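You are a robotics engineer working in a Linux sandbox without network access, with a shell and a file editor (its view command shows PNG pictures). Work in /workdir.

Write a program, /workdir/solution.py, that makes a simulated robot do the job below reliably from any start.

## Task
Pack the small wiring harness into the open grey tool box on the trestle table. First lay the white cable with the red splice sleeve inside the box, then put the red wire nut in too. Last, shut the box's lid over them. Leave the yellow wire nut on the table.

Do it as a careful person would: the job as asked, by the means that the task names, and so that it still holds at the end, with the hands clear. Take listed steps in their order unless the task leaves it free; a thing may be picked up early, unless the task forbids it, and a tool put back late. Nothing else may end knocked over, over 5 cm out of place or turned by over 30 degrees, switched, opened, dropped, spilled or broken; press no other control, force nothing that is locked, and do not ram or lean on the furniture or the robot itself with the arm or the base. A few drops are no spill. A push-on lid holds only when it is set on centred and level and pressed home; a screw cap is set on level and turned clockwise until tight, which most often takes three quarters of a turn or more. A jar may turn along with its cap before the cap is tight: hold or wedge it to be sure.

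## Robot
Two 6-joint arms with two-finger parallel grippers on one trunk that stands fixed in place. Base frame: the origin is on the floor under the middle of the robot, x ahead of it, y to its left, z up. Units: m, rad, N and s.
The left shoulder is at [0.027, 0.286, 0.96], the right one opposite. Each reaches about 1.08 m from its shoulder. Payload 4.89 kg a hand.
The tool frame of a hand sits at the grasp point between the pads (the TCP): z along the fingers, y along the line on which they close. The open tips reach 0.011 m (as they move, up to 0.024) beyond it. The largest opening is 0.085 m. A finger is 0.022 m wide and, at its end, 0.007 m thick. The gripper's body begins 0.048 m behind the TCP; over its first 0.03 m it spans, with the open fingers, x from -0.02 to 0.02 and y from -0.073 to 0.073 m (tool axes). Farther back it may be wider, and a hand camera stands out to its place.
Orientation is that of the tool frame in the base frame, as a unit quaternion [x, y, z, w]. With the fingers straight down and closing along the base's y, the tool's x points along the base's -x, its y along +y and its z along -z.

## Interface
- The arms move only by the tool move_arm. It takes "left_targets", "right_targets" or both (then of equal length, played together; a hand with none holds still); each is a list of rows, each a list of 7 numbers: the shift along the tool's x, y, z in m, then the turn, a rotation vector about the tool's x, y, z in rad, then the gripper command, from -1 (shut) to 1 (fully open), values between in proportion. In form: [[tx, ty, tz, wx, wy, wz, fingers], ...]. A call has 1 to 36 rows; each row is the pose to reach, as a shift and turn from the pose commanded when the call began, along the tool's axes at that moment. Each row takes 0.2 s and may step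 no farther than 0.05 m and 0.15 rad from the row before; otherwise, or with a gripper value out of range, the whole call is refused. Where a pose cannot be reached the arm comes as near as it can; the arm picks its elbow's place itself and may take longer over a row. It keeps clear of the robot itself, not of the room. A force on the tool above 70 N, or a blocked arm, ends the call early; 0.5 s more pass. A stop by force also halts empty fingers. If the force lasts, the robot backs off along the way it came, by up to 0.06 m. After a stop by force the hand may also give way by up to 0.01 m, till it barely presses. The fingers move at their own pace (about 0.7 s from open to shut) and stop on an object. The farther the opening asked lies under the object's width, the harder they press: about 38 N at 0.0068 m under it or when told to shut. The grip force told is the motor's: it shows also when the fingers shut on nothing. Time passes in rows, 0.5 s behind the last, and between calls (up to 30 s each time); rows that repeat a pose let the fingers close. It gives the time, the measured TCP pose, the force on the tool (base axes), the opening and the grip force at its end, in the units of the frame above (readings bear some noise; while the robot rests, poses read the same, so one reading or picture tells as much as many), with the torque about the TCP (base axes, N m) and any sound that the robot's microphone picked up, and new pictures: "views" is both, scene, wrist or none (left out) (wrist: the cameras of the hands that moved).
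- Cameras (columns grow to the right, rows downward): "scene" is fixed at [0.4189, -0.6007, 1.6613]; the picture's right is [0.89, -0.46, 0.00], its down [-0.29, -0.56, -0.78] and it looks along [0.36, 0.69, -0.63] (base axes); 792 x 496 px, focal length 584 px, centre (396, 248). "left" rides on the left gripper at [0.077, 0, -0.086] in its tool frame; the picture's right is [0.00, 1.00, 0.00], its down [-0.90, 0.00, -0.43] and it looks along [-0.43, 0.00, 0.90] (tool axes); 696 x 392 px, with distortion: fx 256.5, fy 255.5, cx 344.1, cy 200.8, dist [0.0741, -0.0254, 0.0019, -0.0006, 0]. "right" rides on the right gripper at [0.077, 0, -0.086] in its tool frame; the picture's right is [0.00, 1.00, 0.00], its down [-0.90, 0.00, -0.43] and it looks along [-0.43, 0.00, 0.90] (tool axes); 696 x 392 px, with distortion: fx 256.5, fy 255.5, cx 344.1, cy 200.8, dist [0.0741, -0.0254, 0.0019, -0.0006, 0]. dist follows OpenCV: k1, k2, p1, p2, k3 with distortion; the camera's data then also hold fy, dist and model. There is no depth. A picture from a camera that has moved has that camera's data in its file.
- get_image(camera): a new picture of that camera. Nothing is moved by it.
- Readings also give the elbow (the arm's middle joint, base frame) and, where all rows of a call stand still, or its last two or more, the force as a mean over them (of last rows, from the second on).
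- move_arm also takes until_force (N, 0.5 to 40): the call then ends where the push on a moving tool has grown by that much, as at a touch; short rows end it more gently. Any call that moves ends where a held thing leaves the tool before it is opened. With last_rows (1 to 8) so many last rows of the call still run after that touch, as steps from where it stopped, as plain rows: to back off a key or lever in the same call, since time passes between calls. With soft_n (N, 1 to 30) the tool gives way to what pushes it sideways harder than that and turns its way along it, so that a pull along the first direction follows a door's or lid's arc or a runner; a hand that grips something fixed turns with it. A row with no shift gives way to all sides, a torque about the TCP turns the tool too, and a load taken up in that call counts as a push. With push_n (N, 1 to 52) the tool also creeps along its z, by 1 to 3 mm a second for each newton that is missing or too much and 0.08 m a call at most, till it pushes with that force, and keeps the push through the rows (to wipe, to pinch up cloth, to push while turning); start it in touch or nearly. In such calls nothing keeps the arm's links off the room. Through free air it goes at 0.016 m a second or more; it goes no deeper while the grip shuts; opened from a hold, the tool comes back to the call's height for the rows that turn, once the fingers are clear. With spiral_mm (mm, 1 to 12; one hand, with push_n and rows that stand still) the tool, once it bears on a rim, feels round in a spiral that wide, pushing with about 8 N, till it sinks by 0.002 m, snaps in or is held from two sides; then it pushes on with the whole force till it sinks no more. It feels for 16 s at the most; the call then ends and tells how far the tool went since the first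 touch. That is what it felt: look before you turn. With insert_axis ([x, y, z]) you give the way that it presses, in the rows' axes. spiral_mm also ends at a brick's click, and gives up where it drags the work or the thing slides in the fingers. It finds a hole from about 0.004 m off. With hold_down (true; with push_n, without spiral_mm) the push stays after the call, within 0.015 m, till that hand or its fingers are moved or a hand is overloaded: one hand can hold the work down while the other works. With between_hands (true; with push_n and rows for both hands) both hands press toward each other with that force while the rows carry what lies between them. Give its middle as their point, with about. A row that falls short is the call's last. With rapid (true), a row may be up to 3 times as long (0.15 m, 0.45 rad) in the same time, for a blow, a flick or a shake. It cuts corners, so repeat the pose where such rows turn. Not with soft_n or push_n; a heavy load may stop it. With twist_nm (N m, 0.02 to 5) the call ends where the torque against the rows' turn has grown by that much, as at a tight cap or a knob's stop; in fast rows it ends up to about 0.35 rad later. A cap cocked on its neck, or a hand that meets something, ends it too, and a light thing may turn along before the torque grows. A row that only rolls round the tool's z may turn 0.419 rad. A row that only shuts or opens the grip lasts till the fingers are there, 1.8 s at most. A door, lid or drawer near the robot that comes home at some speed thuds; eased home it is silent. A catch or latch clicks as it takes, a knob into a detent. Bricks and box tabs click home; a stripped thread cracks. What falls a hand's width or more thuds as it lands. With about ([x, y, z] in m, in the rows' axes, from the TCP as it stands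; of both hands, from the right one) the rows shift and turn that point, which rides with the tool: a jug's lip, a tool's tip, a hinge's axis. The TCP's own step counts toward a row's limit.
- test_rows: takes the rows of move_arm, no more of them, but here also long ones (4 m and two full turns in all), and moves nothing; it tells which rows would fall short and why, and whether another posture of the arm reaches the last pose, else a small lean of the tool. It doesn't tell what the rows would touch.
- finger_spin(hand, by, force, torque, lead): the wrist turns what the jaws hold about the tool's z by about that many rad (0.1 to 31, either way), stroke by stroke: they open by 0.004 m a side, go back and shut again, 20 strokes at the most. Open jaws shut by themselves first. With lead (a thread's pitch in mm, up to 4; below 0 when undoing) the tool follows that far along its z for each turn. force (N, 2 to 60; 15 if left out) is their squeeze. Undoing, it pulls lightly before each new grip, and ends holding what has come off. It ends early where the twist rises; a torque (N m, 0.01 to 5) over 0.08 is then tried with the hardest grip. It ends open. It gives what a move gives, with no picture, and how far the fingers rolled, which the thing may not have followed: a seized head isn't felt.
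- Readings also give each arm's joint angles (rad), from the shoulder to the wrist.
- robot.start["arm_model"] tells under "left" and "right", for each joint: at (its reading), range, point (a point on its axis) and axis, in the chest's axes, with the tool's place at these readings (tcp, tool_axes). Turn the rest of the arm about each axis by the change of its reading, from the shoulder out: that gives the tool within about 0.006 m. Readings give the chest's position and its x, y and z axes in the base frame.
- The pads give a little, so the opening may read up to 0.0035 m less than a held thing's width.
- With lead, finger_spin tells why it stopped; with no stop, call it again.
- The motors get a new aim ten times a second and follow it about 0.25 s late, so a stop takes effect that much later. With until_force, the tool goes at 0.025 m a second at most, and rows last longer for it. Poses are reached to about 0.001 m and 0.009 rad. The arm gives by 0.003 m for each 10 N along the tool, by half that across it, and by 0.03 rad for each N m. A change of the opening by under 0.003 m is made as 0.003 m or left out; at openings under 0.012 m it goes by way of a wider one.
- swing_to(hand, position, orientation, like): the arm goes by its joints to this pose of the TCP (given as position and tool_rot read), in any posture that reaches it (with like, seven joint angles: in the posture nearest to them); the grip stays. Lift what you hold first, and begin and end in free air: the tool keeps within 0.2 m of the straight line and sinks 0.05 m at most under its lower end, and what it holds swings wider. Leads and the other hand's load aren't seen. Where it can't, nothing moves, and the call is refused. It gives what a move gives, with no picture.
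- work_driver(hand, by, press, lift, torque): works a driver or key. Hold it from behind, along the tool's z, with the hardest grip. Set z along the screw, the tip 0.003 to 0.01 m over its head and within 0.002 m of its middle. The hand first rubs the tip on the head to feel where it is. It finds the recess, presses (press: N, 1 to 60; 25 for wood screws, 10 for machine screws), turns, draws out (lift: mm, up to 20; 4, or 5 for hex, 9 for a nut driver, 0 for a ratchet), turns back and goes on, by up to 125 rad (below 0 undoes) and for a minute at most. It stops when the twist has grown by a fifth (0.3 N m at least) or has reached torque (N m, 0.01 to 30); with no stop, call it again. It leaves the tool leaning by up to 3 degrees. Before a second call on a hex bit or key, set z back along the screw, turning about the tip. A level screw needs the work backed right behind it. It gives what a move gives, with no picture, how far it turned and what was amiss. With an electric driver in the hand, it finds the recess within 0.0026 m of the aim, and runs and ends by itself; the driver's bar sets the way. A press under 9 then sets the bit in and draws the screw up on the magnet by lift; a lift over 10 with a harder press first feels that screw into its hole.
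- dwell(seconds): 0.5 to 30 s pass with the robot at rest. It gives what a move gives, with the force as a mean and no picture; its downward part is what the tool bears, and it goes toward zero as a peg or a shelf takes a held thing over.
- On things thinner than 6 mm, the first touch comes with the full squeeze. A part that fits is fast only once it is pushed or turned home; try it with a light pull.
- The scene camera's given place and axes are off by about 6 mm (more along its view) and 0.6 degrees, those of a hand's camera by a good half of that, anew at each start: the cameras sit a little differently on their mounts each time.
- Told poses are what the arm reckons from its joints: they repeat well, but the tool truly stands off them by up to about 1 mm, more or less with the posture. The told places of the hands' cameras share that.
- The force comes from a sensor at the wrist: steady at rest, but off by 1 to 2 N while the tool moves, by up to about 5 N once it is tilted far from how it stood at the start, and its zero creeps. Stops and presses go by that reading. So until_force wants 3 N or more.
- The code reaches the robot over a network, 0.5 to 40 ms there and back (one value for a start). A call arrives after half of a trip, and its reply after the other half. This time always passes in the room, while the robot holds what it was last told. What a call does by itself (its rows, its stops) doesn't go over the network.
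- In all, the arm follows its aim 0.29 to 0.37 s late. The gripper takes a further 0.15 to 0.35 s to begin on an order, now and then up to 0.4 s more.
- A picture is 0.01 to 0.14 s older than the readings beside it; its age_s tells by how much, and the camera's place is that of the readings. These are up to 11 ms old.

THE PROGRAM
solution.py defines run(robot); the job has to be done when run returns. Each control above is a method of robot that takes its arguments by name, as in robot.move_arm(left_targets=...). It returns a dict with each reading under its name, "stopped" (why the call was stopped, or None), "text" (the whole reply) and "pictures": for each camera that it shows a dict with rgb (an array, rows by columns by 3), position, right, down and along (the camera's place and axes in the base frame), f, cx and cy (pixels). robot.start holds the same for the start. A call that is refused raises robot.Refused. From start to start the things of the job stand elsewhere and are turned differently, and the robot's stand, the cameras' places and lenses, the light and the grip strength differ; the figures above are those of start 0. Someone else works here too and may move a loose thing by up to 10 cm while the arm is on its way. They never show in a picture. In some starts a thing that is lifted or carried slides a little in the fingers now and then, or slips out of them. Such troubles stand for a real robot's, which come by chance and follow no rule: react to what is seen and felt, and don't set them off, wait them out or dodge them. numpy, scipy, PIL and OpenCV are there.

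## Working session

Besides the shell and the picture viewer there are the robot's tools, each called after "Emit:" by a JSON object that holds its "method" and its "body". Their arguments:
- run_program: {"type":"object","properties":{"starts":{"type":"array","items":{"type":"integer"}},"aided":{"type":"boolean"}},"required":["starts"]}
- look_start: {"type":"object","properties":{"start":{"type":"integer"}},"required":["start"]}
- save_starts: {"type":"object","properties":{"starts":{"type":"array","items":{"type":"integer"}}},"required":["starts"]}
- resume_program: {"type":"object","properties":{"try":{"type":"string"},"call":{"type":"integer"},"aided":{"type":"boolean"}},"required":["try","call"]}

Start 0 reads:
t: 0.0
left_position: [0.4351, 0.1891, 1.2423]
left_tool_rot: [0.0, 1.0, 0.0, 0.0]
left_wrist_force: [0.0, 0.0, 0.0]
left_wrist_torque: [0.0, 0.0, 0.0]
left_finger_gap: 0.0853
left_grip_force: 0.2
left_joint angles: [0.243, -0.14, 0.0, 1.443, 1.306, 1.571, 0.243]
left_elbow: [0.0009, 0.4272, 1.381]
right_position: [0.3525, -0.162, 1.3116]
right_tool_rot: [0.0, 1.0, 0.001, 0.0]
right_wrist_force: [0.0, 0.0, 0.0]
right_wrist_torque: [0.0, 0.0, 0.0]
right_finger_gap: 0.0853
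right_grip_force: 0.0
right_joint angles: [0.37, -0.199, 0.0, 1.302, 1.103, 1.569, 0.37]
right_elbow: [-0.0212, -0.444, 1.377]
chest position: [-0.0, 0.0, 0.9599]
chest axes: [[1.0, 0.0, 0.0], [0.0, 1.0, 0.0], [0.0, 0.0, 1.0]]
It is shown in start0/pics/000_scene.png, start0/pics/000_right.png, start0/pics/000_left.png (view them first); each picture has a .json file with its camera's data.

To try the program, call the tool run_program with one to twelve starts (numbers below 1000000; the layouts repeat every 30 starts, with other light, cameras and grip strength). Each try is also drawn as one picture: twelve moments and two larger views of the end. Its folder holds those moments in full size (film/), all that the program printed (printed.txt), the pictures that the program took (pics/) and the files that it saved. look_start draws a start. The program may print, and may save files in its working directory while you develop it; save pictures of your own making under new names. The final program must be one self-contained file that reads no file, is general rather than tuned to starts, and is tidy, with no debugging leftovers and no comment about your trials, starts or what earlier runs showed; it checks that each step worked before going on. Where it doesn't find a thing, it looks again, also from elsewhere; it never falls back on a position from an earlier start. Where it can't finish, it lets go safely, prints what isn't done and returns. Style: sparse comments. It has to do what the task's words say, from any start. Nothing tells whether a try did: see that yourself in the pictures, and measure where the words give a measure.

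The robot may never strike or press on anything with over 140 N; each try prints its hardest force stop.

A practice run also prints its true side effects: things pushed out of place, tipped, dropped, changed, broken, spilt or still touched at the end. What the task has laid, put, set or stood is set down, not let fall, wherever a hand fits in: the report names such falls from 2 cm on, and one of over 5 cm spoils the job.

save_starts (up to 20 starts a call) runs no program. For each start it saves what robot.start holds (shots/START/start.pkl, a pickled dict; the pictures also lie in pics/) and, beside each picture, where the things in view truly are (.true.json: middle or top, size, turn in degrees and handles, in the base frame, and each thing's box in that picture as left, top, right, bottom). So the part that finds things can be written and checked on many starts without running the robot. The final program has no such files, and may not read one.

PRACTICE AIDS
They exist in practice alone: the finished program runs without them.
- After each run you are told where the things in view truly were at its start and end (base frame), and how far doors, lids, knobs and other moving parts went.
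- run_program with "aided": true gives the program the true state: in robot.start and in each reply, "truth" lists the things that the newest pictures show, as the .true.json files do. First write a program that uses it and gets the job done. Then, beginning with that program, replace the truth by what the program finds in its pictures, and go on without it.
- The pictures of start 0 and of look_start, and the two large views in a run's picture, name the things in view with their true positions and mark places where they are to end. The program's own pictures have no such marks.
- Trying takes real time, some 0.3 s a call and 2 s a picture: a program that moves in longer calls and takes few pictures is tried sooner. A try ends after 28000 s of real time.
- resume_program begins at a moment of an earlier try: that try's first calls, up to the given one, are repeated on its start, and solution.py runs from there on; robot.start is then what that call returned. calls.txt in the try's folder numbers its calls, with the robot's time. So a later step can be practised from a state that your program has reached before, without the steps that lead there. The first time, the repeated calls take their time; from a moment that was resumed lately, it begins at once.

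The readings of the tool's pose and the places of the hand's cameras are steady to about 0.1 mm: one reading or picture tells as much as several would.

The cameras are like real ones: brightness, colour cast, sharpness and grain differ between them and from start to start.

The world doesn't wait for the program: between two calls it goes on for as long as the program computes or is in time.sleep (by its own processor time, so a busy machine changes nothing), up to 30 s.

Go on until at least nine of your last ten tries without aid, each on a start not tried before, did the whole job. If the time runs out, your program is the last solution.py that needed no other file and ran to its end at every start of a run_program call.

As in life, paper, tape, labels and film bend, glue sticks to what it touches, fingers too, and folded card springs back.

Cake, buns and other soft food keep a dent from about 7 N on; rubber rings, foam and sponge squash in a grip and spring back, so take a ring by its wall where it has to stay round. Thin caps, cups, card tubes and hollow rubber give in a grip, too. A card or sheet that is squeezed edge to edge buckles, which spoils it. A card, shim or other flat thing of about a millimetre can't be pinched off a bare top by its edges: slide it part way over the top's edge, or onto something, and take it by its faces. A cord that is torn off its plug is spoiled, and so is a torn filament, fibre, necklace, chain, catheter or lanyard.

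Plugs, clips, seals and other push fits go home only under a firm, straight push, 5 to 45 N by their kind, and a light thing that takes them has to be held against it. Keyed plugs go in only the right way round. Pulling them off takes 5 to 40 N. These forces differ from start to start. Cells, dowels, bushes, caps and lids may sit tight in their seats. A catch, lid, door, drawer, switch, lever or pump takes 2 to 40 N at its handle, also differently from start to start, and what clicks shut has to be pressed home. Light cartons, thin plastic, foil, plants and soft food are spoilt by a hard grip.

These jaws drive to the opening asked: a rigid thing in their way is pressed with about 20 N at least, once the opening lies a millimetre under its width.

```bash
cd /workdir; ls -laR . | head -50; cat start0/pics/*.json; nproc; python3 -V; pip list 2>/dev/null
```

```text
.:
total 16
drwxr-xr-x  4 agent agent 4096 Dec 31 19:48 .
drwxr-xr-x 22 root  root  4096 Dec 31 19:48 ..
drwxr-xr-x  2 agent agent 4096 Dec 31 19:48 pics
drwxr-xr-x  3 agent agent 4096 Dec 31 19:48 start0

./pics:
total 8
drwxr-xr-x 2 agent agent 4096 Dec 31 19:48 .
drwxr-xr-x 4 agent agent 4096 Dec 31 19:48 ..

./start0:
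total 12
drwxr-xr-x 3 agent agent 4096 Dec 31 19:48 .
drwxr-xr-x 4 agent agent 4096 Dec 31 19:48 ..
drwxr-xr-x 2 agent agent 4096 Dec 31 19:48 pics

./start0/pics:
total 1240
drwxr-xr-x 2 agent agent   4096 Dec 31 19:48 .
drwxr-xr-x 3 agent agent   4096 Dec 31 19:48 ..
-rw-r--r-- 1 agent agent    275 Jan  1  1970 000_left.json
-rw-r--r-- 1 agent agent 334008 Jan  1  1970 000_left.png
-rw-r--r-- 1 agent agent    274 Jan  1  1970 000_right.json
-rw-r--r-- 1 agent agent 373603 Jan  1  1970 000_right.png
-rw-r--r-- 1 agent agent    197 Jan  1  1970 000_scene.json
-rw-r--r-- 1 agent agent 533741 Jan  1  1970 000_scene.png
{"position": [0.3581, 0.1895, 1.3285], "right": [0.0003, 1.0, -0.0015], "down": [0.9029, 0.0004, 0.4299], "along": [0.4299, -0.0015, -0.9029], "f": 256.5, "cx": 344.1, "cy": 200.8, "fy": 255.5, "dist": [0.0741, -0.0254, 0.0019, -0.0006, 0], "model": "radial", "age_s": 0.023}{"position": [0.2763, -0.1631, 1.3975], "right": [0.001, 1.0, 0.0021], "down": [0.9031, -0.0019, 0.4295], "along": [0.4295, 0.0015, -0.9031], "f": 256.5, "cx": 344.1, "cy": 200.8, "fy": 255.5, "dist": [0.0741, -0.0254, 0.0019, -0.0006, 0], "model": "radial", "age_s": 0.018}{"position": [0.4189, -0.6007, 1.6613], "right": [0.8896, -0.4568, 0.0], "down": [-0.286, -0.5569, -0.7798], "along": [0.3562, 0.6937, -0.626], "f": 584.5, "cx": 396.0, "cy": 248.0, "age_s": 0.049}2
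Python 3.13.15
```

View /workdir/start0/pics/000_scene.png

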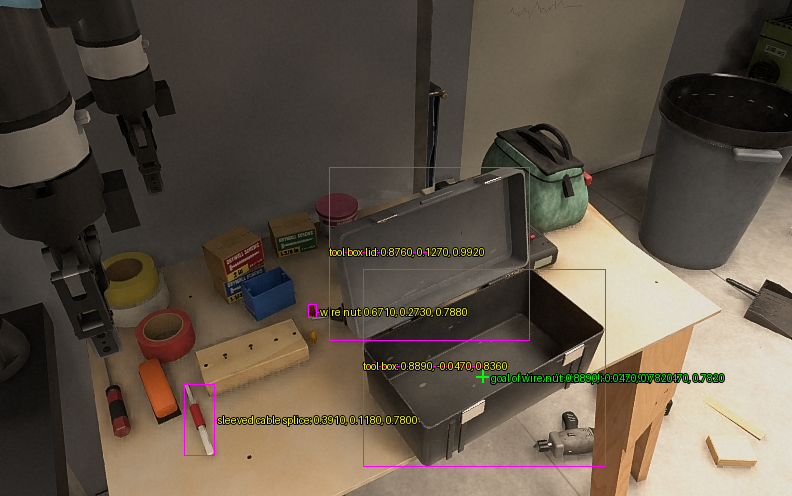

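View /workdir/start0/pics/000_right.png

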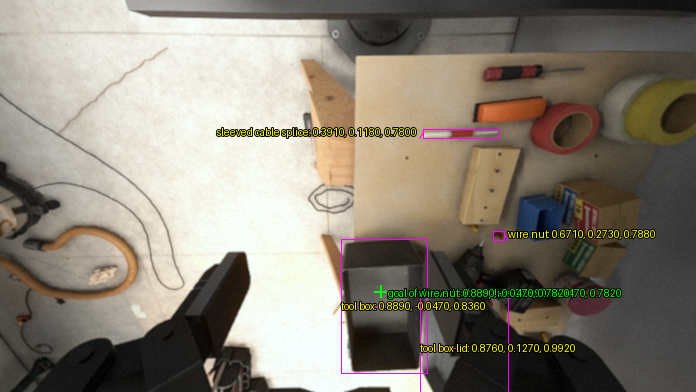

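View /workdir/start0/pics/000_left.png

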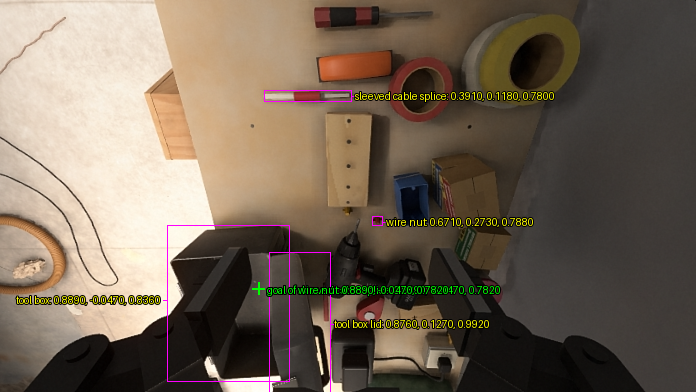

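Emit:
{"method": "save_starts", "body": {"starts": [0,1,2,3,4,5,6,7,8,9,10,11,12,13,14,15,16,17,18,19]}}

```text
shots/0: start.pkl, pics/000_scene.true.json, pics/000_right.true.json, pics/000_left.true.json
shots/1: start.pkl, pics/000_scene.true.json, pics/000_right.true.json, pics/000_left.true.json
shots/2: start.pkl, pics/000_scene.true.json, pics/000_right.true.json, pics/000_left.true.json
shots/3: start.pkl, pics/000_scene.true.json, pics/000_right.true.json, pics/000_left.true.json
shots/4: start.pkl, pics/000_scene.true.json, pics/000_right.true.json, pics/000_left.true.json
shots/5: start.pkl, pics/000_scene.true.json, pics/000_right.true.json, pics/000_left.true.json
shots/6: start.pkl, pics/000_scene.true.json, pics/000_right.true.json, pics/000_left.true.json
shots/7: start.pkl, pics/000_scene.true.json, pics/000_right.true.json, pics/000_left.true.json
shots/8: start.pkl, pics/000_scene.true.json, pics/000_right.true.json, pics/000_left.true.json
shots/9: start.pkl, pics/000_scene.true.json, pics/000_right.true.json, pics/000_left.true.json
shots/10: start.pkl, pics/000_scene.true.json, pics/000_right.true.json, pics/000_left.true.json
shots/11: start.pkl, pics/000_scene.true.json, pics/000_right.true.json, pics/000_left.true.json
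shots/12: start.pkl, pics/000_scene.true.json, pics/000_right.true.json, pics/000_left.true.json
shots/13: start.pkl, pics/000_scene.true.json, pics/000_right.true.json, pics/000_left.true.json
shots/14: start.pkl, pics/000_scene.true.json, pics/000_right.true.json, pics/000_left.true.json
shots/15: start.pkl, pics/000_scene.true.json, pics/000_right.true.json, pics/000_left.true.json
shots/16: start.pkl, pics/000_scene.true.json, pics/000_right.true.json, pics/000_left.true.json
shots/17: start.pkl, pics/000_scene.true.json, pics/000_right.true.json, pics/000_left.true.json
shots/18: start.pkl, pics/000_scene.true.json, pics/000_right.true.json, pics/000_left.true.json
shots/19: start.pkl, pics/000_scene.true.json, pics/000_right.true.json, pics/000_left.true.json
```

```bash
cd /workdir; python3 -c "
import numpy, scipy, cv2, PIL
print(numpy.__version__, scipy.__version__, cv2.__version__, PIL.__version__)
"; python3 -c "import matplotlib; print(matplotlib.__version__)"; python3 -c "import sklearn"; free -g; ls shots/0 shots/0/pics
```

```text
2.3.5 1.16.1 4.12.0 12.3.0
               total        used        free      shared  buff/cache   available
Mem:               3           0           3           0           0           3
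Swap:              0           0           0
shots/0:
pics
start.pkl

shots/0/pics:
000_left.json
000_left.png
000_left.true.json
000_right.json
000_right.png
000_right.true.json
000_scene.json
000_scene.png
000_scene.true.jsonTraceback (most recent call last):
  File "<string>", line 1, in <module>
    import matplotlib; print(matplotlib.__version__)
    ^^^^^^^^^^^^^^^^^
ModuleNotFoundError: No module named 'matplotlib'
Traceback (most recent call last):
  File "<string>", line 1, in <module>
    import sklearn
ModuleNotFoundError: No module named 'sklearn'
```

```bash
cd /workdir; cat shots/0/pics/*.true.json; echo; python3 -c "
import pickle
d=pickle.load(open('shots/0/start.pkl','rb'))
for k,v in d.items():
    if k=='pictures':
        for c,p in v.items(): print(c,{a:(b.shape if hasattr(b,'shape') and b.size>10 else b) for a,b in p.items()})
    else: print(k,':',v)
"
```

```text
{"time_s": 0.0, "things": [{"name": "sleeved cable splice", "centre": [0.391, 0.118, 0.78], "size": [0.17, 0.012, 0.01], "yaw": 92.0, "tilt": 0, "foot_top_z": [0.775, 0.785], "box": [264, 90, 351, 101]}, {"name": "tool box", "centre": [0.889, -0.047, 0.836], "size": [0.4, 0.208, 0.123], "yaw": 4.0, "tilt": 0, "foot_top_z": [0.775, 0.898], "box": [167, 225, 289, 381]}, {"name": "wire nut", "centre": [0.671, 0.273, 0.788], "size": [0.024, 0.017, 0.026], "yaw": 99.0, "tilt": 0, "foot_top_z": [0.775, 0.801], "box": [372, 216, 382, 225]}, {"name": "tool box lid", "centre": [0.876, 0.127, 0.992], "handles": [[0.876, 0.119, 1.104]], "moves": "turns", "axis": [-1.0, -0.08, 0.0], "pivot": [0.881, 0.059, 0.899], "now": 105.0, "shut_open": [0.0, 105.0], "box": [269, 252, 330, 394]}]}{"time_s": 0.0, "things": [{"name": "sleeved cable splice", "centre": [0.391, 0.118, 0.78], "size": [0.17, 0.012, 0.01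], "yaw": 92.0, "tilt": 0, "foot_top_z": [0.775, 0.785], "box": [423, 129, 498, 138]}, {"name": "tool box", "centre": [0.889, -0.047, 0.836], "size": [0.4, 0.208, 0.123], "yaw": 4.0, "tilt": 0, "foot_top_z": [0.775, 0.898], "box": [341, 239, 427, 373]}, {"name": "wire nut", "centre": [0.671, 0.273, 0.788], "size": [0.024, 0.017, 0.026], "yaw": 99.0, "tilt": 0, "foot_top_z": [0.775, 0.801], "box": [493, 231, 504, 240]}, {"name": "tool box lid", "centre": [0.876, 0.127, 0.992], "handles": [[0.876, 0.119, 1.104]], "moves": "turns", "axis": [-1.0, -0.08, 0.0], "pivot": [0.881, 0.059, 0.899], "now": 105.0, "shut_open": [0.0, 105.0], "box": [420, 294, 508, 402]}]}{"time_s": 0.0, "things": [{"name": "sleeved cable splice", "centre": [0.391, 0.118, 0.78], "size": [0.17, 0.012, 0.01], "yaw": 92.0, "tilt": 0, "foot_top_z": [0.775, 0.785], "box": [184, 384, 214, 455]}, {"name": "tool box", "centre": [0.889, -0.047, 0.836], "size": [0.4, 0.208, 0.123], "yaw": 4.0, "tilt": 0, "foot_top_z": [0.775, 0.898], "box": [363, 269, 605, 466]}, {"name": "wire nut", "centre": [0.671, 0.273, 0.788], "size": [0.024, 0.017, 0.026], "yaw": 99.0, "tilt": 0, "foot_top_z": [0.775, 0.801], "box": [308, 304, 316, 317]}, {"name": "tool box lid", "centre": [0.876, 0.127, 0.992], "handles": [[0.876, 0.119, 1.104]], "moves": "turns", "axis": [-1.0, -0.08, 0.0], "pivot": [0.881, 0.059, 0.899], "now": 105.0, "shut_open": [0.0, 105.0], "box": [329, 167, 529, 340]}]}
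stopped : None
text : t: 0.0
left_position: [0.4351, 0.1891, 1.2423]
left_tool_rot: [0.0, 1.0, 0.0, 0.0]
left_wrist_force: [0.0, 0.0, 0.0]
left_wrist_torque: [0.0, 0.0, 0.0]
left_finger_gap: 0.0853
left_grip_force: 0.2
left_joint angles: [0.243, -0.14, 0.0, 1.443, 1.306, 1.571, 0.243]
left_elbow: [0.0009, 0.4272, 1.381]
right_position: [0.3525, -0.162, 1.3116]
right_tool_rot: [0.0, 1.0, 0.001, 0.0]
right_wrist_force: [0.0, 0.0, 0.0]
right_wrist_torque: [0.0, 0.0, 0.0]
right_finger_gap: 0.0853
right_grip_force: 0.0
right_joint angles: [0.37, -0.199, 0.0, 1.302, 1.103, 1.569, 0.37]
right_elbow: [-0.0212, -0.444, 1.377]
chest position: [-0.0, 0.0, 0.9599]
chest axes: [[1.0, 0.0, 0.0], [0.0, 1.0, 0.0], [0.0, 0.0, 1.0]]
t : 0.0
left_position : [0.4351, 0.1891, 1.2423]
left_tool_rot : [0.0, 1.0, 0.0, 0.0]
left_wrist_force : [0.0, 0.0, 0.0]
left_wrist_torque : [0.0, 0.0, 0.0]
left_finger_gap : 0.0853
left_grip_force : 0.2
left_joint angles : [0.243, -0.14, 0.0, 1.443, 1.306, 1.571, 0.243]
left_elbow : [0.0009, 0.4272, 1.381]
right_position : [0.3525, -0.162, 1.3116]
right_tool_rot : [0.0, 1.0, 0.001, 0.0]
right_wrist_force : [0.0, 0.0, 0.0]
right_wrist_torque : [0.0, 0.0, 0.0]
right_finger_gap : 0.0853
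right_grip_force : 0.0
right_joint angles : [0.37, -0.199, 0.0, 1.302, 1.103, 1.569, 0.37]
right_elbow : [-0.0212, -0.444, 1.377]
chest position : [-0.0, 0.0, 0.9599]
chest axes : [[1.0, 0.0, 0.0], [0.0, 1.0, 0.0], [0.0, 0.0, 1.0]]
scene {'position': array([ 0.4189, -0.6007,  1.6613]), 'right': array([ 0.8896, -0.4568,  0.    ]), 'down': array([-0.286 , -0.5569, -0.7798]), 'along': array([ 0.3562,  0.6937, -0.626 ]), 'f': 584.5, 'cx': 396.0, 'cy': 248.0, 'age_s': 0.049, 'rgb': (496, 792, 3)}
right {'position': array([ 0.2763, -0.1631,  1.3975]), 'right': array([0.001 , 1.    , 0.0021]), 'down': array([ 0.9031, -0.0019,  0.4295]), 'along': array([ 0.4295,  0.0015, -0.9031]), 'f': 256.5, 'cx': 344.1, 'cy': 200.8, 'fy': 255.5, 'dist': array([ 0.0741, -0.0254,  0.0019, -0.0006,  0.    ]), 'model': 'radial', 'age_s': 0.018, 'rgb': (392, 696, 3)}
left {'position': array([0.3581, 0.1895, 1.3285]), 'right': array([ 3.0e-04,  1.0e+00, -1.5e-03]), 'down': array([9.029e-01, 4.000e-04, 4.299e-01]), 'along': array([ 0.4299, -0.0015, -0.9029]), 'f': 256.5, 'cx': 344.1, 'cy': 200.8, 'fy': 255.5, 'dist': array([ 0.0741, -0.0254,  0.0019, -0.0006,  0.    ]), 'model': 'radial', 'age_s': 0.023, 'rgb': (392, 696, 3)}
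arm_model : {'left': {'at': [0.24243, -0.13875, 0.0, 1.44304, 1.30498, 1.57045, 0.24278], 'range': [[-2.96706, 2.96706], [-1.65806, 1.95477], [0.0, 0.0], [0.03491, 2.86234], [-1.15192, 4.76475], [-2.96706, 2.96706], [-3.05433, 3.05433]], 'point': [[0.06, 0.42, 0.0], [0.0269, 0.286, 0.0], [0.0269, 0.286, 0.0], [0.0012, 0.4273, 0.4209], [0.3683, 0.3365, 0.5242], [0.3378, 0.2132, 0.5242], [0.435, 0.1892, 0.4242]], 'axis': [[0.0, 0.0, -1.0], [0.2401, 0.9707, 0.0], [0.0, 0.0, 0.0], [0.2401, 0.9707, 0.0], [-0.2401, -0.9707, 0.0], [0.9707, -0.2401, 0.0007], [-0.0005, 0.0006, 1.0]], 'slides': [False, False, False, False, False, False, False], 'tcp': [0.435, 0.1891, 0.2822], 'tool_axes': [[-1.0, -0.0004, -0.0005], [-0.0004, 1.0, -0.0006], [0.0005, -0.0006, -1.0]]}, 'right': {'at': [0.37036, -0.19914, 0.0, 1.30184, 1.10375, 1.56853, 0.37088], 'range': [[-2.96706, 2.96706], [-1.65806, 1.95477], [0.0, 0.0], [0.03491, 2.86234], [-1.15192, 4.76475], [-2.96706, 2.96706], [-3.05433, 3.05433]], 'point': [[0.06, -0.42, 0.0], [0.0101, -0.2914, 0.0], [0.0101, -0.2914, 0.0], [-0.0209, -0.4439, 0.4166], [0.3052, -0.3173, 0.5934], [0.2593, -0.1989, 0.5934], [0.3525, -0.1625, 0.4935]], 'axis': [[0.0, 0.0, 1.0], [-0.3619, 0.9322, 0.0], [0.0, 0.0, 0.0], [-0.3619, 0.9322, 0.0], [0.3619, -0.9322, 0.0], [-0.9322, -0.3619, -0.001], [0.0001, 0.0025, -1.0]], 'slides': [False, False, False, False, False, False, False], 'tcp': [0.3525, -0.1621, 0.3515], 'tool_axes': [[-1.0, 0.0005, -0.0001], [0.0005, 1.0, 0.0025], [0.0001, 0.0025, -1.0]]}}
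```

```bash
cd /workdir; mkdir -p dev view; cat > dev/montage.py <<'E'
import sys, cv2, numpy as np
def montage(files, out, cols=2, scale=1.0, labels=None):
    ims=[cv2.imread(f) if isinstance(f,str) else f for f in files]
    ims=[cv2.resize(i,None,fx=scale,fy=scale,interpolation=cv2.INTER_AREA if scale<1 else cv2.INTER_CUBIC) for i in ims]
    h=max(i.shape[0] for i in ims); w=max(i.shape[1] for i in ims)
    rows=(len(ims)+cols-1)//cols
    M=np.zeros((rows*h,cols*w,3),np.uint8)
    for k,i in enumerate(ims):
        r,c=divmod(k,cols); M[r*h:r*h+i.shape[0],c*w:c*w+i.shape[1]]=i
        if labels: cv2.putText(M,str(labels[k]),(c*w+4,r*h+16),0,0.55,(0,255,255),2)
    cv2.imwrite(out,M)
if __name__=='__main__':
    montage(sys.argv[4:],sys.argv[1],int(sys.argv[2]),float(sys.argv[3]))
E
python3 - <<'E'
import sys; sys.path.insert(0,'dev')
from montage import montage
for a in range(0,20,6):
    ids=list(range(a,min(a+6,20)))
    montage([f'shots/{i}/pics/000_scene.png' for i in ids],f'view/scenes{a}.png',2,1.0,ids)
import json,pickle
for i in range(20):
    d=pickle.load(open(f'shots/{i}/start.pkl','rb'))
    t=json.load(open(f'shots/{i}/pics/000_scene.true.json'))
    print(i, d['left_position'], d['right_position'], d['pictures']['scene']['position'], d['pictures']['scene']['f'],d['chest position'] if 'chest position' in d else None)
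E
```

```text
0 [0.4351, 0.1891, 1.2423] [0.3525, -0.162, 1.3116] [ 0.4189 -0.6007  1.6613] 584.5 [-0.0, 0.0, 0.9599]
1 [0.4075, 0.2424, 1.2827] [0.4278, -0.2023, 1.2683] [0.4814 0.1963 1.9754] 554.9 [-0.0001, 0.0001, 0.96]
2 [0.3658, 0.1298, 1.2804] [0.358, -0.1494, 1.2813] [ 1.3038 -0.4711  1.7382] 656.0 [0.0001, 0.0, 0.9599]
3 [0.4499, 0.1478, 1.2153] [0.4856, -0.2799, 1.2567] [ 0.6775 -0.7214  1.7117] 568.9 [0.0001, 0.0001, 0.96]
4 [0.5188, 0.2125, 1.2146] [0.3428, -0.1814, 1.3051] [0.644  0.7814 1.5914] 466.7 [0.0, 0.0001, 0.96]
5 [0.3593, 0.1459, 1.3275] [0.4721, -0.3017, 1.245] [0.3471 0.0114 1.9642] 550.7 [0.0001, -0.0, 0.96]
6 [0.4515, 0.1468, 1.2371] [0.4484, -0.1529, 1.2476] [0.5323 0.7664 1.6377] 476.8 [0.0, 0.0001, 0.9601]
7 [0.3706, 0.1151, 1.2862] [0.3455, -0.1771, 1.2913] [ 0.3203 -0.4459  1.7828] 576.3 [0.0, 0.0001, 0.9599]
8 [0.4263, 0.2091, 1.249] [0.4503, -0.1487, 1.2467] [1.1989 0.3763 1.6989] 429.8 [-0.0002, 0.0001, 0.96]
9 [0.3557, 0.155, 1.3211] [0.343, -0.1812, 1.3285] [ 1.2168 -0.4207  1.5495] 553.0 [0.0002, 0.0001, 0.9601]
10 [0.342, 0.1835, 1.2984] [0.3672, -0.1282, 1.3073] [0.2152 0.7414 1.6523] 464.6 [0.0, -0.0001, 0.9599]
11 [0.3708, 0.1178, 1.3118] [0.4334, -0.1934, 1.27] [0.6746 0.544  1.7335] 498.1 [0.0001, -0.0001, 0.9599]
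12 [0.3602, 0.143, 1.3006] [0.4055, -0.2459, 1.2969] [0.5081 0.7398 1.6118] 448.4 [0.0002, 0.0, 0.9599]
13 [0.3804, 0.0751, 1.2718] [0.4731, -0.3006, 1.2638] [ 0.7136 -0.7248  1.6868] 544.1 [-0.0001, 0.0, 0.9601]
14 [0.4021, 0.2517, 1.2736] [0.3557, -0.1553, 1.2961] [ 1.2338 -0.3717  1.6398] 621.5 [-0.0, -0.0001, 0.9599]
15 [0.38, 0.0802, 1.2643] [0.3328, -0.1993, 1.3026] [0.8148 0.6396 1.7358] 427.2 [-0.0, 0.0001, 0.9602]
16 [0.4542, 0.1366, 1.2149] [0.3529, -0.1613, 1.313] [0.4192 0.6791 1.626 ] 506.5 [-0.0002, -0.0, 0.96]
17 [0.4567, 0.1297, 1.2146] [0.3873, -0.2722, 1.2879] [0.7508 0.4889 1.7911] 499.2 [-0.0, 0.0001, 0.96]
18 [0.3744, 0.1025, 1.3016] [0.3379, -0.1913, 1.3242] [0.7525 0.9473 1.9078] 608.6 [0.0, -0.0, 0.9599]
19 [0.452, 0.1436, 1.2151] [0.4443, -0.1646, 1.2145] [1.0182 0.6136 1.5875] 430.4 [0.0003, -0.0001, 0.9599]
```

View /workdir/view/scenes0.png

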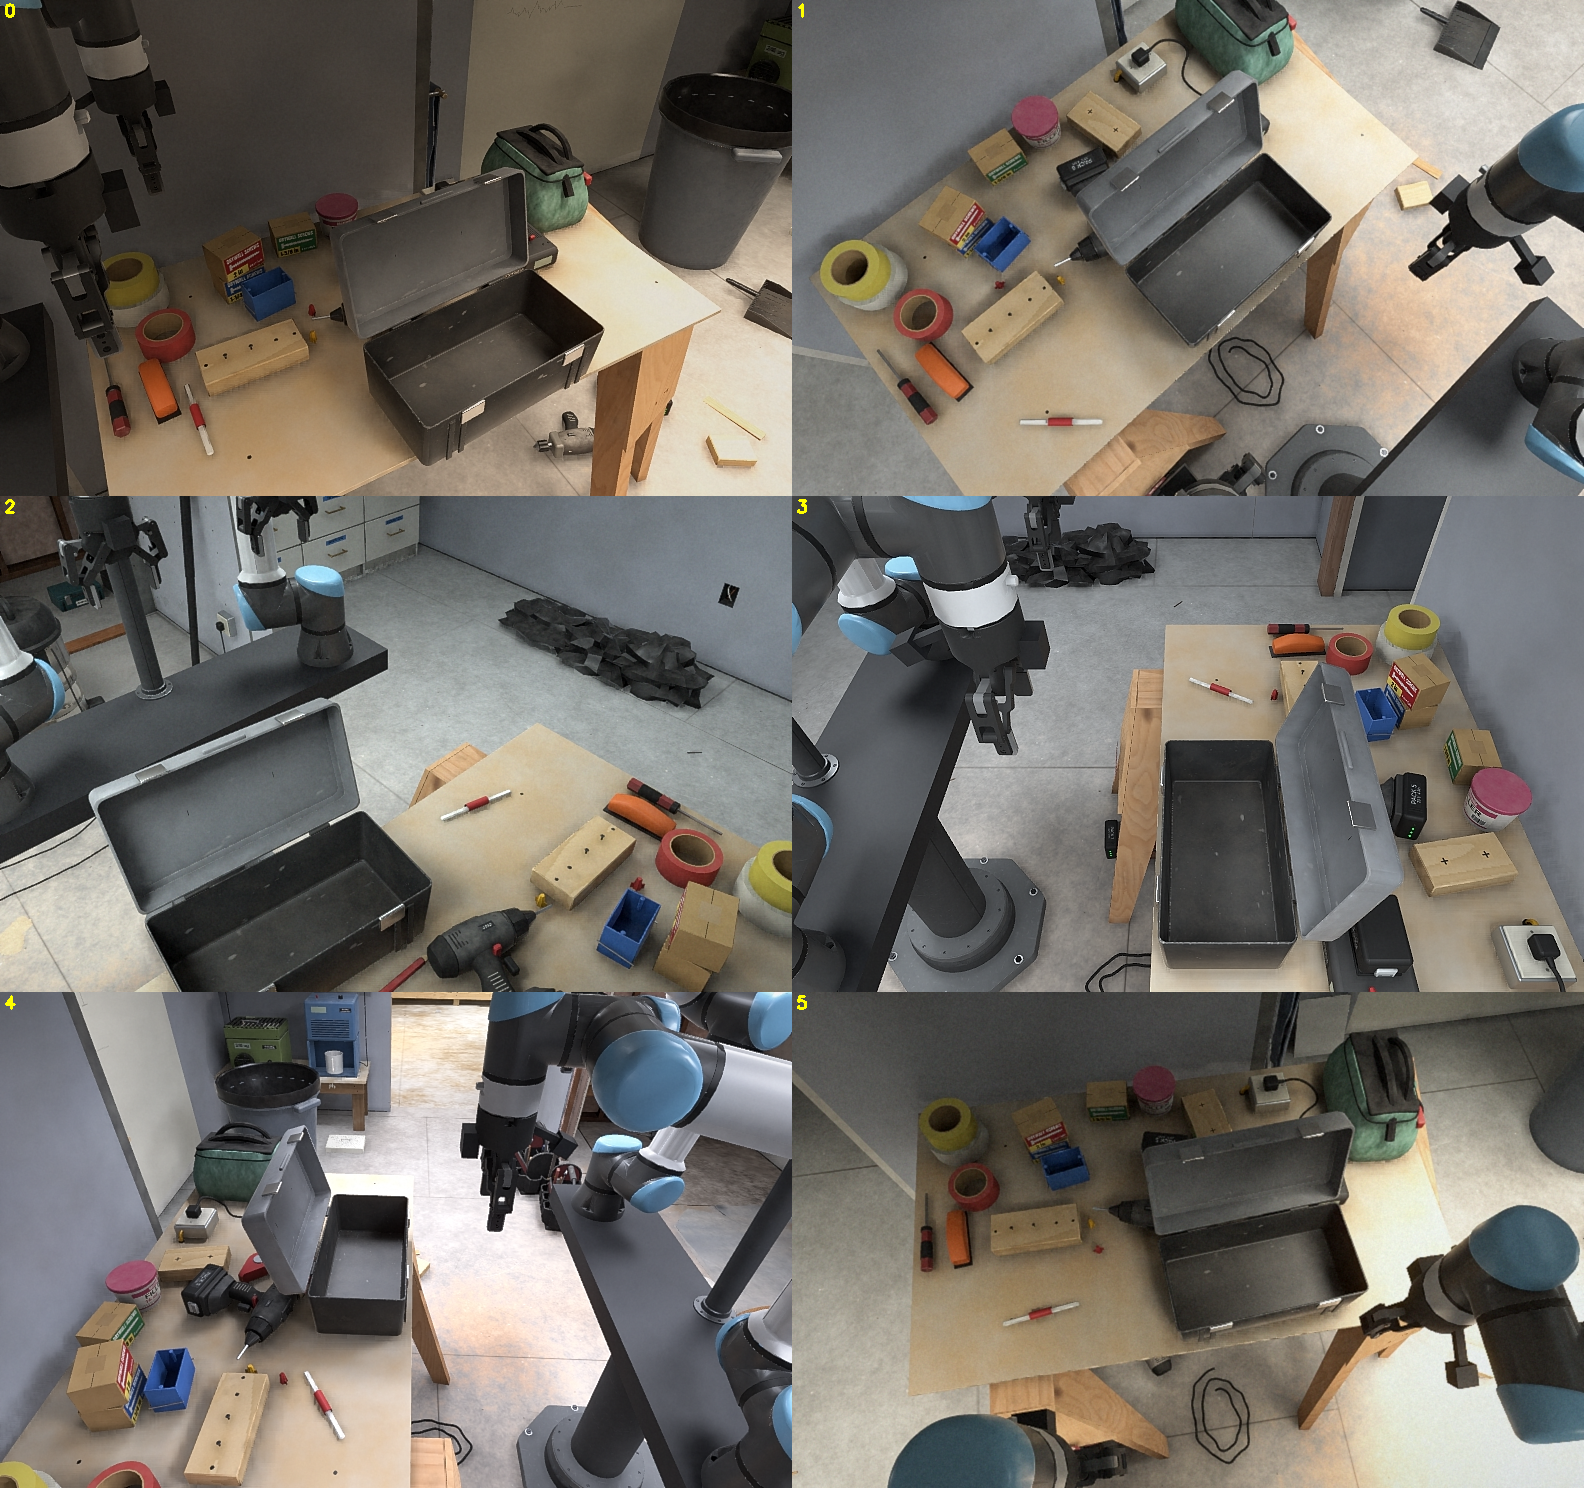

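View /workdir/view/scenes6.png

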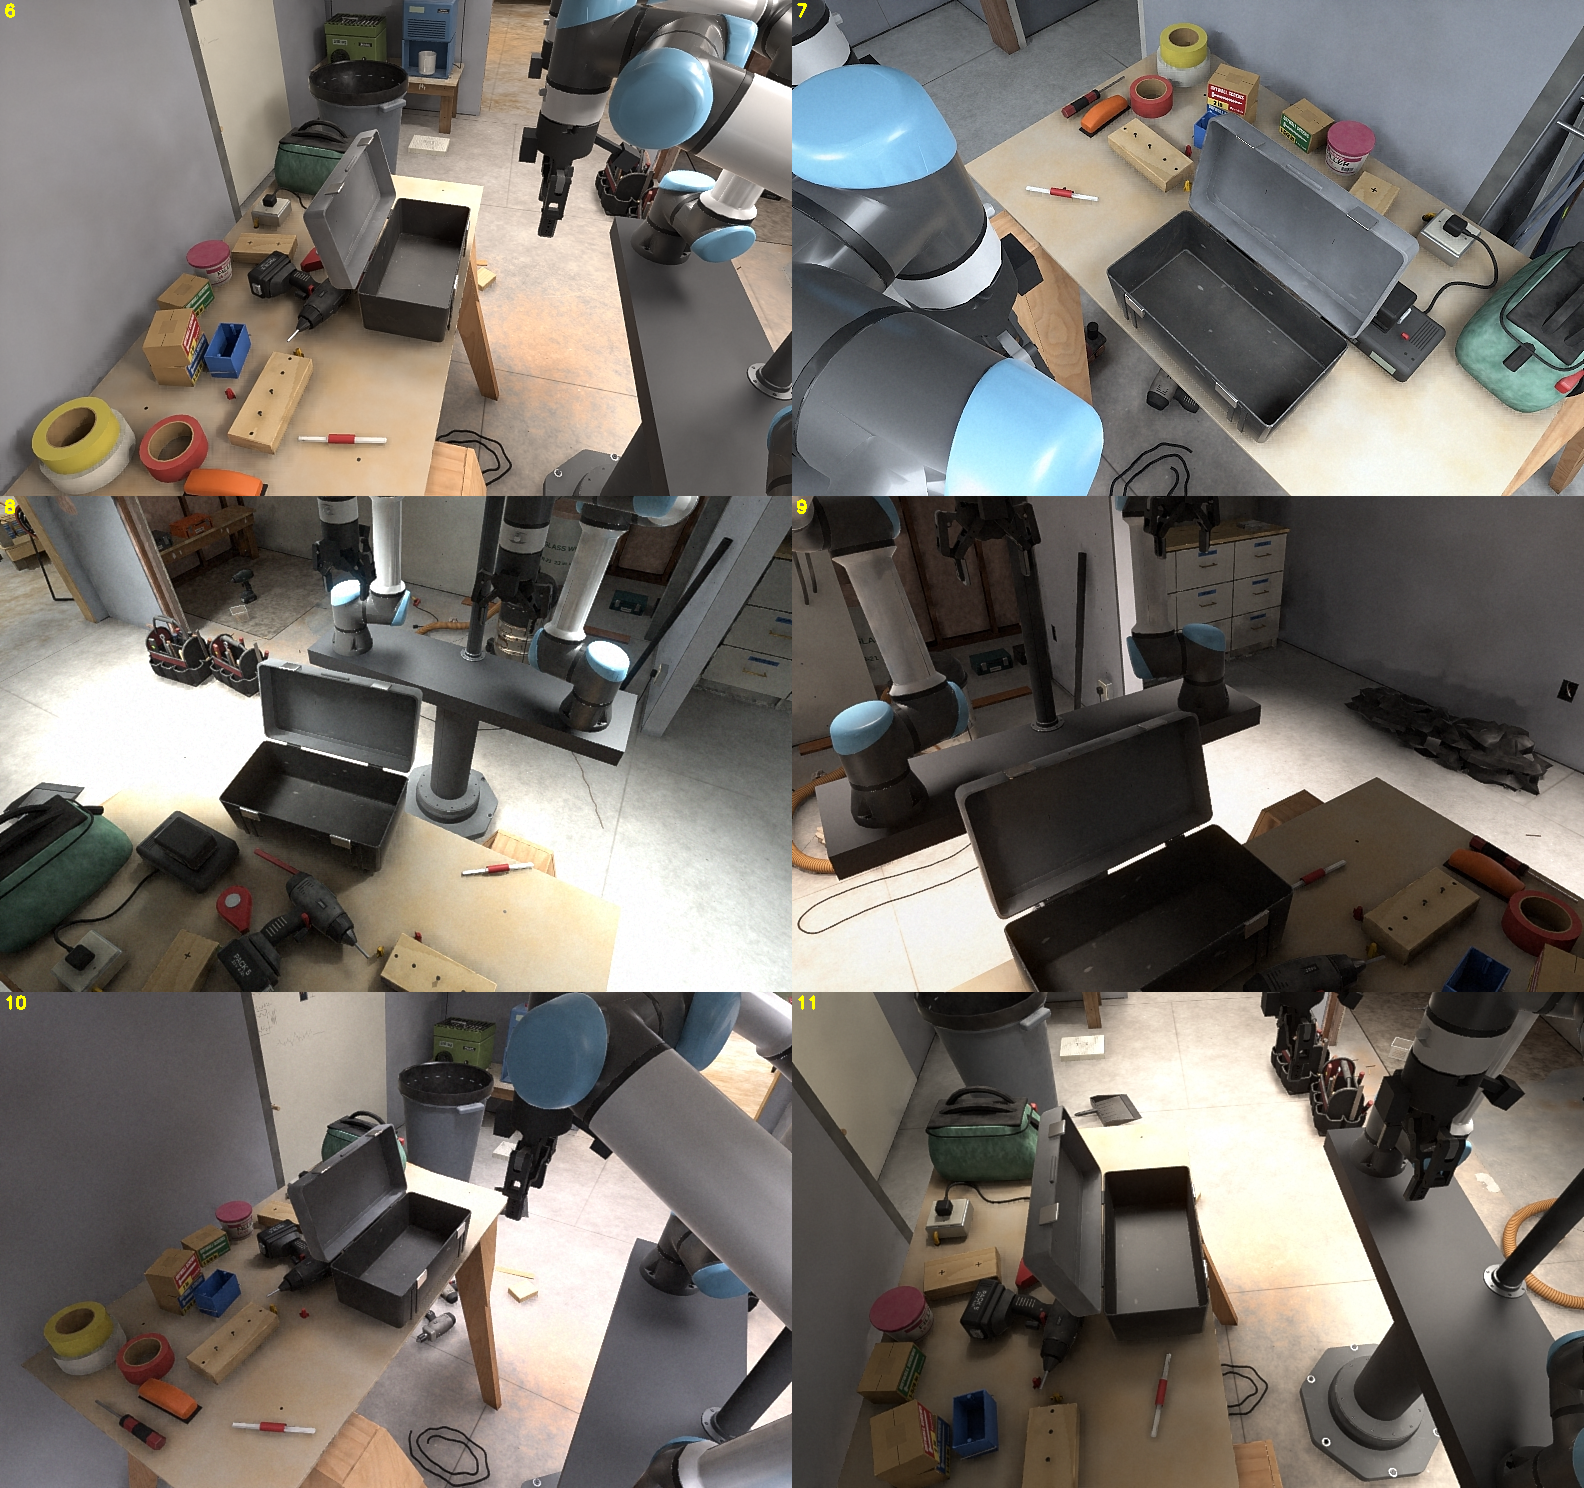

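```bash
cd /workdir; cat > dev/tab.py <<'E'
import json,pickle,sys
for i in map(int,sys.argv[1:]):
    T={}
    for c in ('scene','left','right'):
        for t in json.load(open(f'shots/{i}/pics/000_{c}.true.json'))['things']: T[t['name']]=t
    s=f'{i:2d} '
    for n in sorted(T):
        t=T[n]
        if 'lid' in n: s+=f"| lid piv{t['pivot']} ax{t['axis']} {t['now']} h{t['handles']}"
        else: s+=f"| {n[:6]} {t['centre']} y{t['yaw']} t{t['tilt']} {t['size']}"
    print(s.replace(', ',','))
E
python3 dev/tab.py $(seq 0 19)
```

```text
 0 | sleeve [0.391,0.118,0.78] y92.0 t0 [0.17,0.012,0.01]| tool b [0.889,-0.047,0.836] y4.0 t0 [0.4,0.208,0.123]| lid piv[0.881,0.059,0.899] ax[-1.0,-0.08,0.0] 105.0 h[[0.876,0.119,1.104]]| wire n [0.671,0.273,0.788] y99.0 t0 [0.024,0.017,0.026]
 1 | sleeve [0.665,0.39,0.78] y48.0 t0 [0.17,0.012,0.01]| tool b [0.69,-0.1,0.836] y-90.0 t0 [0.4,0.208,0.123]| lid piv[0.796,-0.1,0.899] ax[0.0,1.0,0.0] 105.0 h[[0.857,-0.1,1.104]]| wire n [0.982,0.312,0.788] y-93.0 t0 [0.024,0.017,0.026]
 2 | sleeve [0.71,0.304,0.78] y-104.0 t0 [0.17,0.012,0.01]| tool b [0.733,-0.158,0.836] y84.0 t0 [0.4,0.208,0.123]| lid piv[0.628,-0.146,0.899] ax[-0.11,-0.99,0.0] 105.0 h[[0.567,-0.14,1.104]]| wire n [1.045,0.362,0.788] y39.0 t0 [0.024,0.017,0.026]
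 3 | sleeve [0.758,0.26,0.78] y152.0 t0 [0.17,0.012,0.01]| tool b [0.74,-0.2,0.836] y-90.0 t0 [0.4,0.208,0.123]| lid piv[0.846,-0.2,0.899] ax[0.0,1.0,0.0] 105.0 h[[0.907,-0.2,1.104]]| wire n [0.884,0.238,0.788] y-138.0 t0 [0.024,0.017,0.026]
 4 | sleeve [0.792,0.269,0.78] y124.0 t0 [0.17,0.012,0.01]| tool b [0.74,-0.1,0.836] y-90.0 t0 [0.4,0.208,0.123]| lid piv[0.846,-0.1,0.899] ax[0.0,1.0,0.0] 105.0 h[[0.907,-0.1,1.104]]| wire n [0.88,0.221,0.788] y137.0 t0 [0.024,0.017,0.026]
 5 | sleeve [0.703,0.284,0.78] y98.0 t0 [0.17,0.012,0.01]| tool b [0.701,-0.197,0.836] y-86.0 t0 [0.4,0.208,0.123]| lid piv[0.807,-0.19,0.899] ax[-0.06,1.0,0.0] 105.0 h[[0.868,-0.186,1.104]]| wire n [0.832,0.144,0.788] y-82.0 t0 [0.024,0.017,0.026]
 6 | sleeve [0.742,0.322,0.78] y12.0 t0 [0.17,0.012,0.01]| tool b [0.69,-0.15,0.836] y-90.0 t0 [0.4,0.208,0.123]| lid piv[0.796,-0.15,0.899] ax[0.0,1.0,0.0] 105.0 h[[0.857,-0.15,1.104]]| wire n [0.996,0.285,0.788] y-8.0 t0 [0.024,0.017,0.026]
 7 | sleeve [0.686,0.339,0.78] y125.0 t0 [0.17,0.012,0.01]| tool b [0.69,-0.15,0.836] y-90.0 t0 [0.4,0.208,0.123]| lid piv[0.796,-0.15,0.899] ax[0.0,1.0,0.0] 105.0 h[[0.857,-0.15,1.104]]| wire n [0.977,0.232,0.788] y70.0 t0 [0.024,0.017,0.026]
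 8 | sleeve [0.664,0.354,0.78] y-54.0 t0 [0.17,0.012,0.01]| tool b [0.736,-0.089,0.836] y99.0 t0 [0.4,0.208,0.123]| lid piv[0.631,-0.106,0.899] ax[0.16,-0.99,0.0] 105.0 h[[0.571,-0.116,1.104]]| wire n [0.889,0.26,0.788] y-123.0 t0 [0.024,0.017,0.026]
 9 | sleeve [0.724,0.197,0.78] y-93.0 t0 [0.17,0.012,0.01]| tool b [0.708,-0.14,0.836] y91.0 t0 [0.4,0.208,0.123]| lid piv[0.602,-0.143,0.899] ax[0.03,-1.0,0.0] 105.0 h[[0.541,-0.144,1.104]]| wire n [0.835,0.197,0.788] y173.0 t0 [0.024,0.017,0.026]
10 | sleeve [0.683,0.442,0.78] y26.0 t0 [0.17,0.012,0.01]| tool b [0.69,-0.1,0.836] y-90.0 t0 [0.4,0.208,0.123]| lid piv[0.796,-0.1,0.899] ax[0.0,1.0,0.0] 105.0 h[[0.857,-0.1,1.104]]| wire n [0.823,0.177,0.788] y-147.0 t0 [0.024,0.017,0.026]
11 | sleeve [0.696,0.166,0.78] y-104.0 t0 [0.17,0.012,0.01]| tool b [0.69,-0.15,0.836] y-90.0 t0 [0.4,0.208,0.123]| lid piv[0.796,-0.15,0.899] ax[0.0,1.0,0.0] 105.0 h[[0.857,-0.15,1.104]]| wire n [0.942,0.12,0.788] y63.0 t0 [0.024,0.017,0.026]
12 | sleeve [0.748,0.293,0.78] y-68.0 t0 [0.17,0.012,0.01]| tool b [0.69,-0.15,0.836] y-90.0 t0 [0.4,0.208,0.123]| lid piv[0.796,-0.15,0.899] ax[0.0,1.0,0.0] 105.0 h[[0.857,-0.15,1.104]]| wire n [0.968,0.183,0.788] y112.0 t0 [0.024,0.017,0.026]
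13 | sleeve [0.735,0.283,0.78] y-110.0 t0 [0.17,0.012,0.01]| tool b [0.706,-0.188,0.836] y86.0 t0 [0.4,0.208,0.123]| lid piv[0.6,-0.181,0.899] ax[-0.07,-1.0,0.0] 105.0 h[[0.539,-0.176,1.104]]| wire n [0.879,0.079,0.788] y116.0 t0 [0.024,0.017,0.026]
14 | sleeve [0.782,0.384,0.78] y161.0 t0 [0.17,0.012,0.01]| tool b [0.717,-0.06,0.836] y82.0 t0 [0.4,0.208,0.123]| lid piv[0.612,-0.045,0.899] ax[-0.14,-0.99,0.0] 105.0 h[[0.552,-0.036,1.104]]| wire n [0.886,0.254,0.788] y3.0 t0 [0.024,0.017,0.026]
15 | sleeve [0.754,0.307,0.78] y-92.0 t0 [0.17,0.012,0.01]| tool b [0.74,-0.2,0.836] y-90.0 t0 [0.4,0.208,0.123]| lid piv[0.846,-0.2,0.899] ax[0.0,1.0,0.0] 105.0 h[[0.907,-0.2,1.104]]| wire n [1.008,0.127,0.788] y148.0 t0 [0.024,0.017,0.026]
16 | sleeve [0.679,0.226,0.78] y143.0 t0 [0.17,0.012,0.01]| tool b [0.69,-0.1,0.836] y-90.0 t0 [0.4,0.208,0.123]| lid piv[0.796,-0.1,0.899] ax[0.0,1.0,0.0] 105.0 h[[0.857,-0.1,1.104]]| wire n [0.952,0.205,0.788] y-23.0 t0 [0.024,0.017,0.026]
17 | sleeve [0.641,0.108,0.78] y-37.0 t0 [0.17,0.012,0.01]| tool b [0.677,-0.261,0.836] y89.0 t0 [0.4,0.208,0.123]| lid piv[0.571,-0.259,0.899] ax[-0.02,-1.0,0.0] 105.0 h[[0.51,-0.258,1.104]]| wire n [0.974,0.116,0.788] y152.0 t0 [0.024,0.017,0.026]
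18 | sleeve [0.745,0.273,0.78] y107.0 t0 [0.17,0.012,0.01]| tool b [0.74,-0.2,0.836] y-90.0 t0 [0.4,0.208,0.123]| lid piv[0.846,-0.2,0.899] ax[0.0,1.0,0.0] 105.0 h[[0.907,-0.2,1.104]]| wire n [0.888,0.21,0.788] y96.0 t0 [0.024,0.017,0.026]
19 | sleeve [0.63,0.319,0.78] y30.0 t0 [0.17,0.012,0.01]| tool b [0.686,-0.113,0.836] y86.0 t0 [0.4,0.208,0.123]| lid piv[0.58,-0.106,0.899] ax[-0.07,-1.0,0.0] 105.0 h[[0.519,-0.102,1.104]]| wire n [0.823,0.208,0.788] y-100.0 t0 [0.024,0.017,0.026]
```

Emit:
{"method": "save_starts", "body": {"starts": [20,21,22,23,24,25,26,27,28,29,30,31,32,33,34,35,36,37,38,39]}}

```text
shots/20: start.pkl, pics/000_scene.true.json, pics/000_right.true.json, pics/000_left.true.json
shots/21: start.pkl, pics/000_scene.true.json, pics/000_right.true.json, pics/000_left.true.json
shots/22: start.pkl, pics/000_scene.true.json, pics/000_right.true.json, pics/000_left.true.json
shots/23: start.pkl, pics/000_scene.true.json, pics/000_right.true.json, pics/000_left.true.json
shots/24: start.pkl, pics/000_scene.true.json, pics/000_right.true.json, pics/000_left.true.json
shots/25: start.pkl, pics/000_scene.true.json, pics/000_right.true.json, pics/000_left.true.json
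shots/26: start.pkl, pics/000_scene.true.json, pics/000_right.true.json, pics/000_left.true.json
shots/27: start.pkl, pics/000_scene.true.json, pics/000_right.true.json, pics/000_left.true.json
shots/28: start.pkl, pics/000_scene.true.json, pics/000_right.true.json, pics/000_left.true.json
shots/29: start.pkl, pics/000_scene.true.json, pics/000_right.true.json, pics/000_left.true.json
shots/30: start.pkl, pics/000_scene.true.json, pics/000_right.true.json, pics/000_left.true.json
shots/31: start.pkl, pics/000_scene.true.json, pics/000_right.true.json, pics/000_left.true.json
shots/32: start.pkl, pics/000_scene.true.json, pics/000_right.true.json, pics/000_left.true.json
shots/33: start.pkl, pics/000_scene.true.json, pics/000_right.true.json, pics/000_left.true.json
shots/34: start.pkl, pics/000_scene.true.json, pics/000_right.true.json, pics/000_left.true.json
shots/35: start.pkl, pics/000_scene.true.json, pics/000_right.true.json, pics/000_left.true.json
shots/36: start.pkl, pics/000_scene.true.json, pics/000_right.true.json, pics/000_left.true.json
shots/37: start.pkl, pics/000_scene.true.json, pics/000_right.true.json, pics/000_left.true.json
shots/38: start.pkl, pics/000_scene.true.json, pics/000_right.true.json, pics/000_left.true.json
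shots/39: start.pkl, pics/000_scene.true.json, pics/000_right.true.json, pics/000_left.true.json
```

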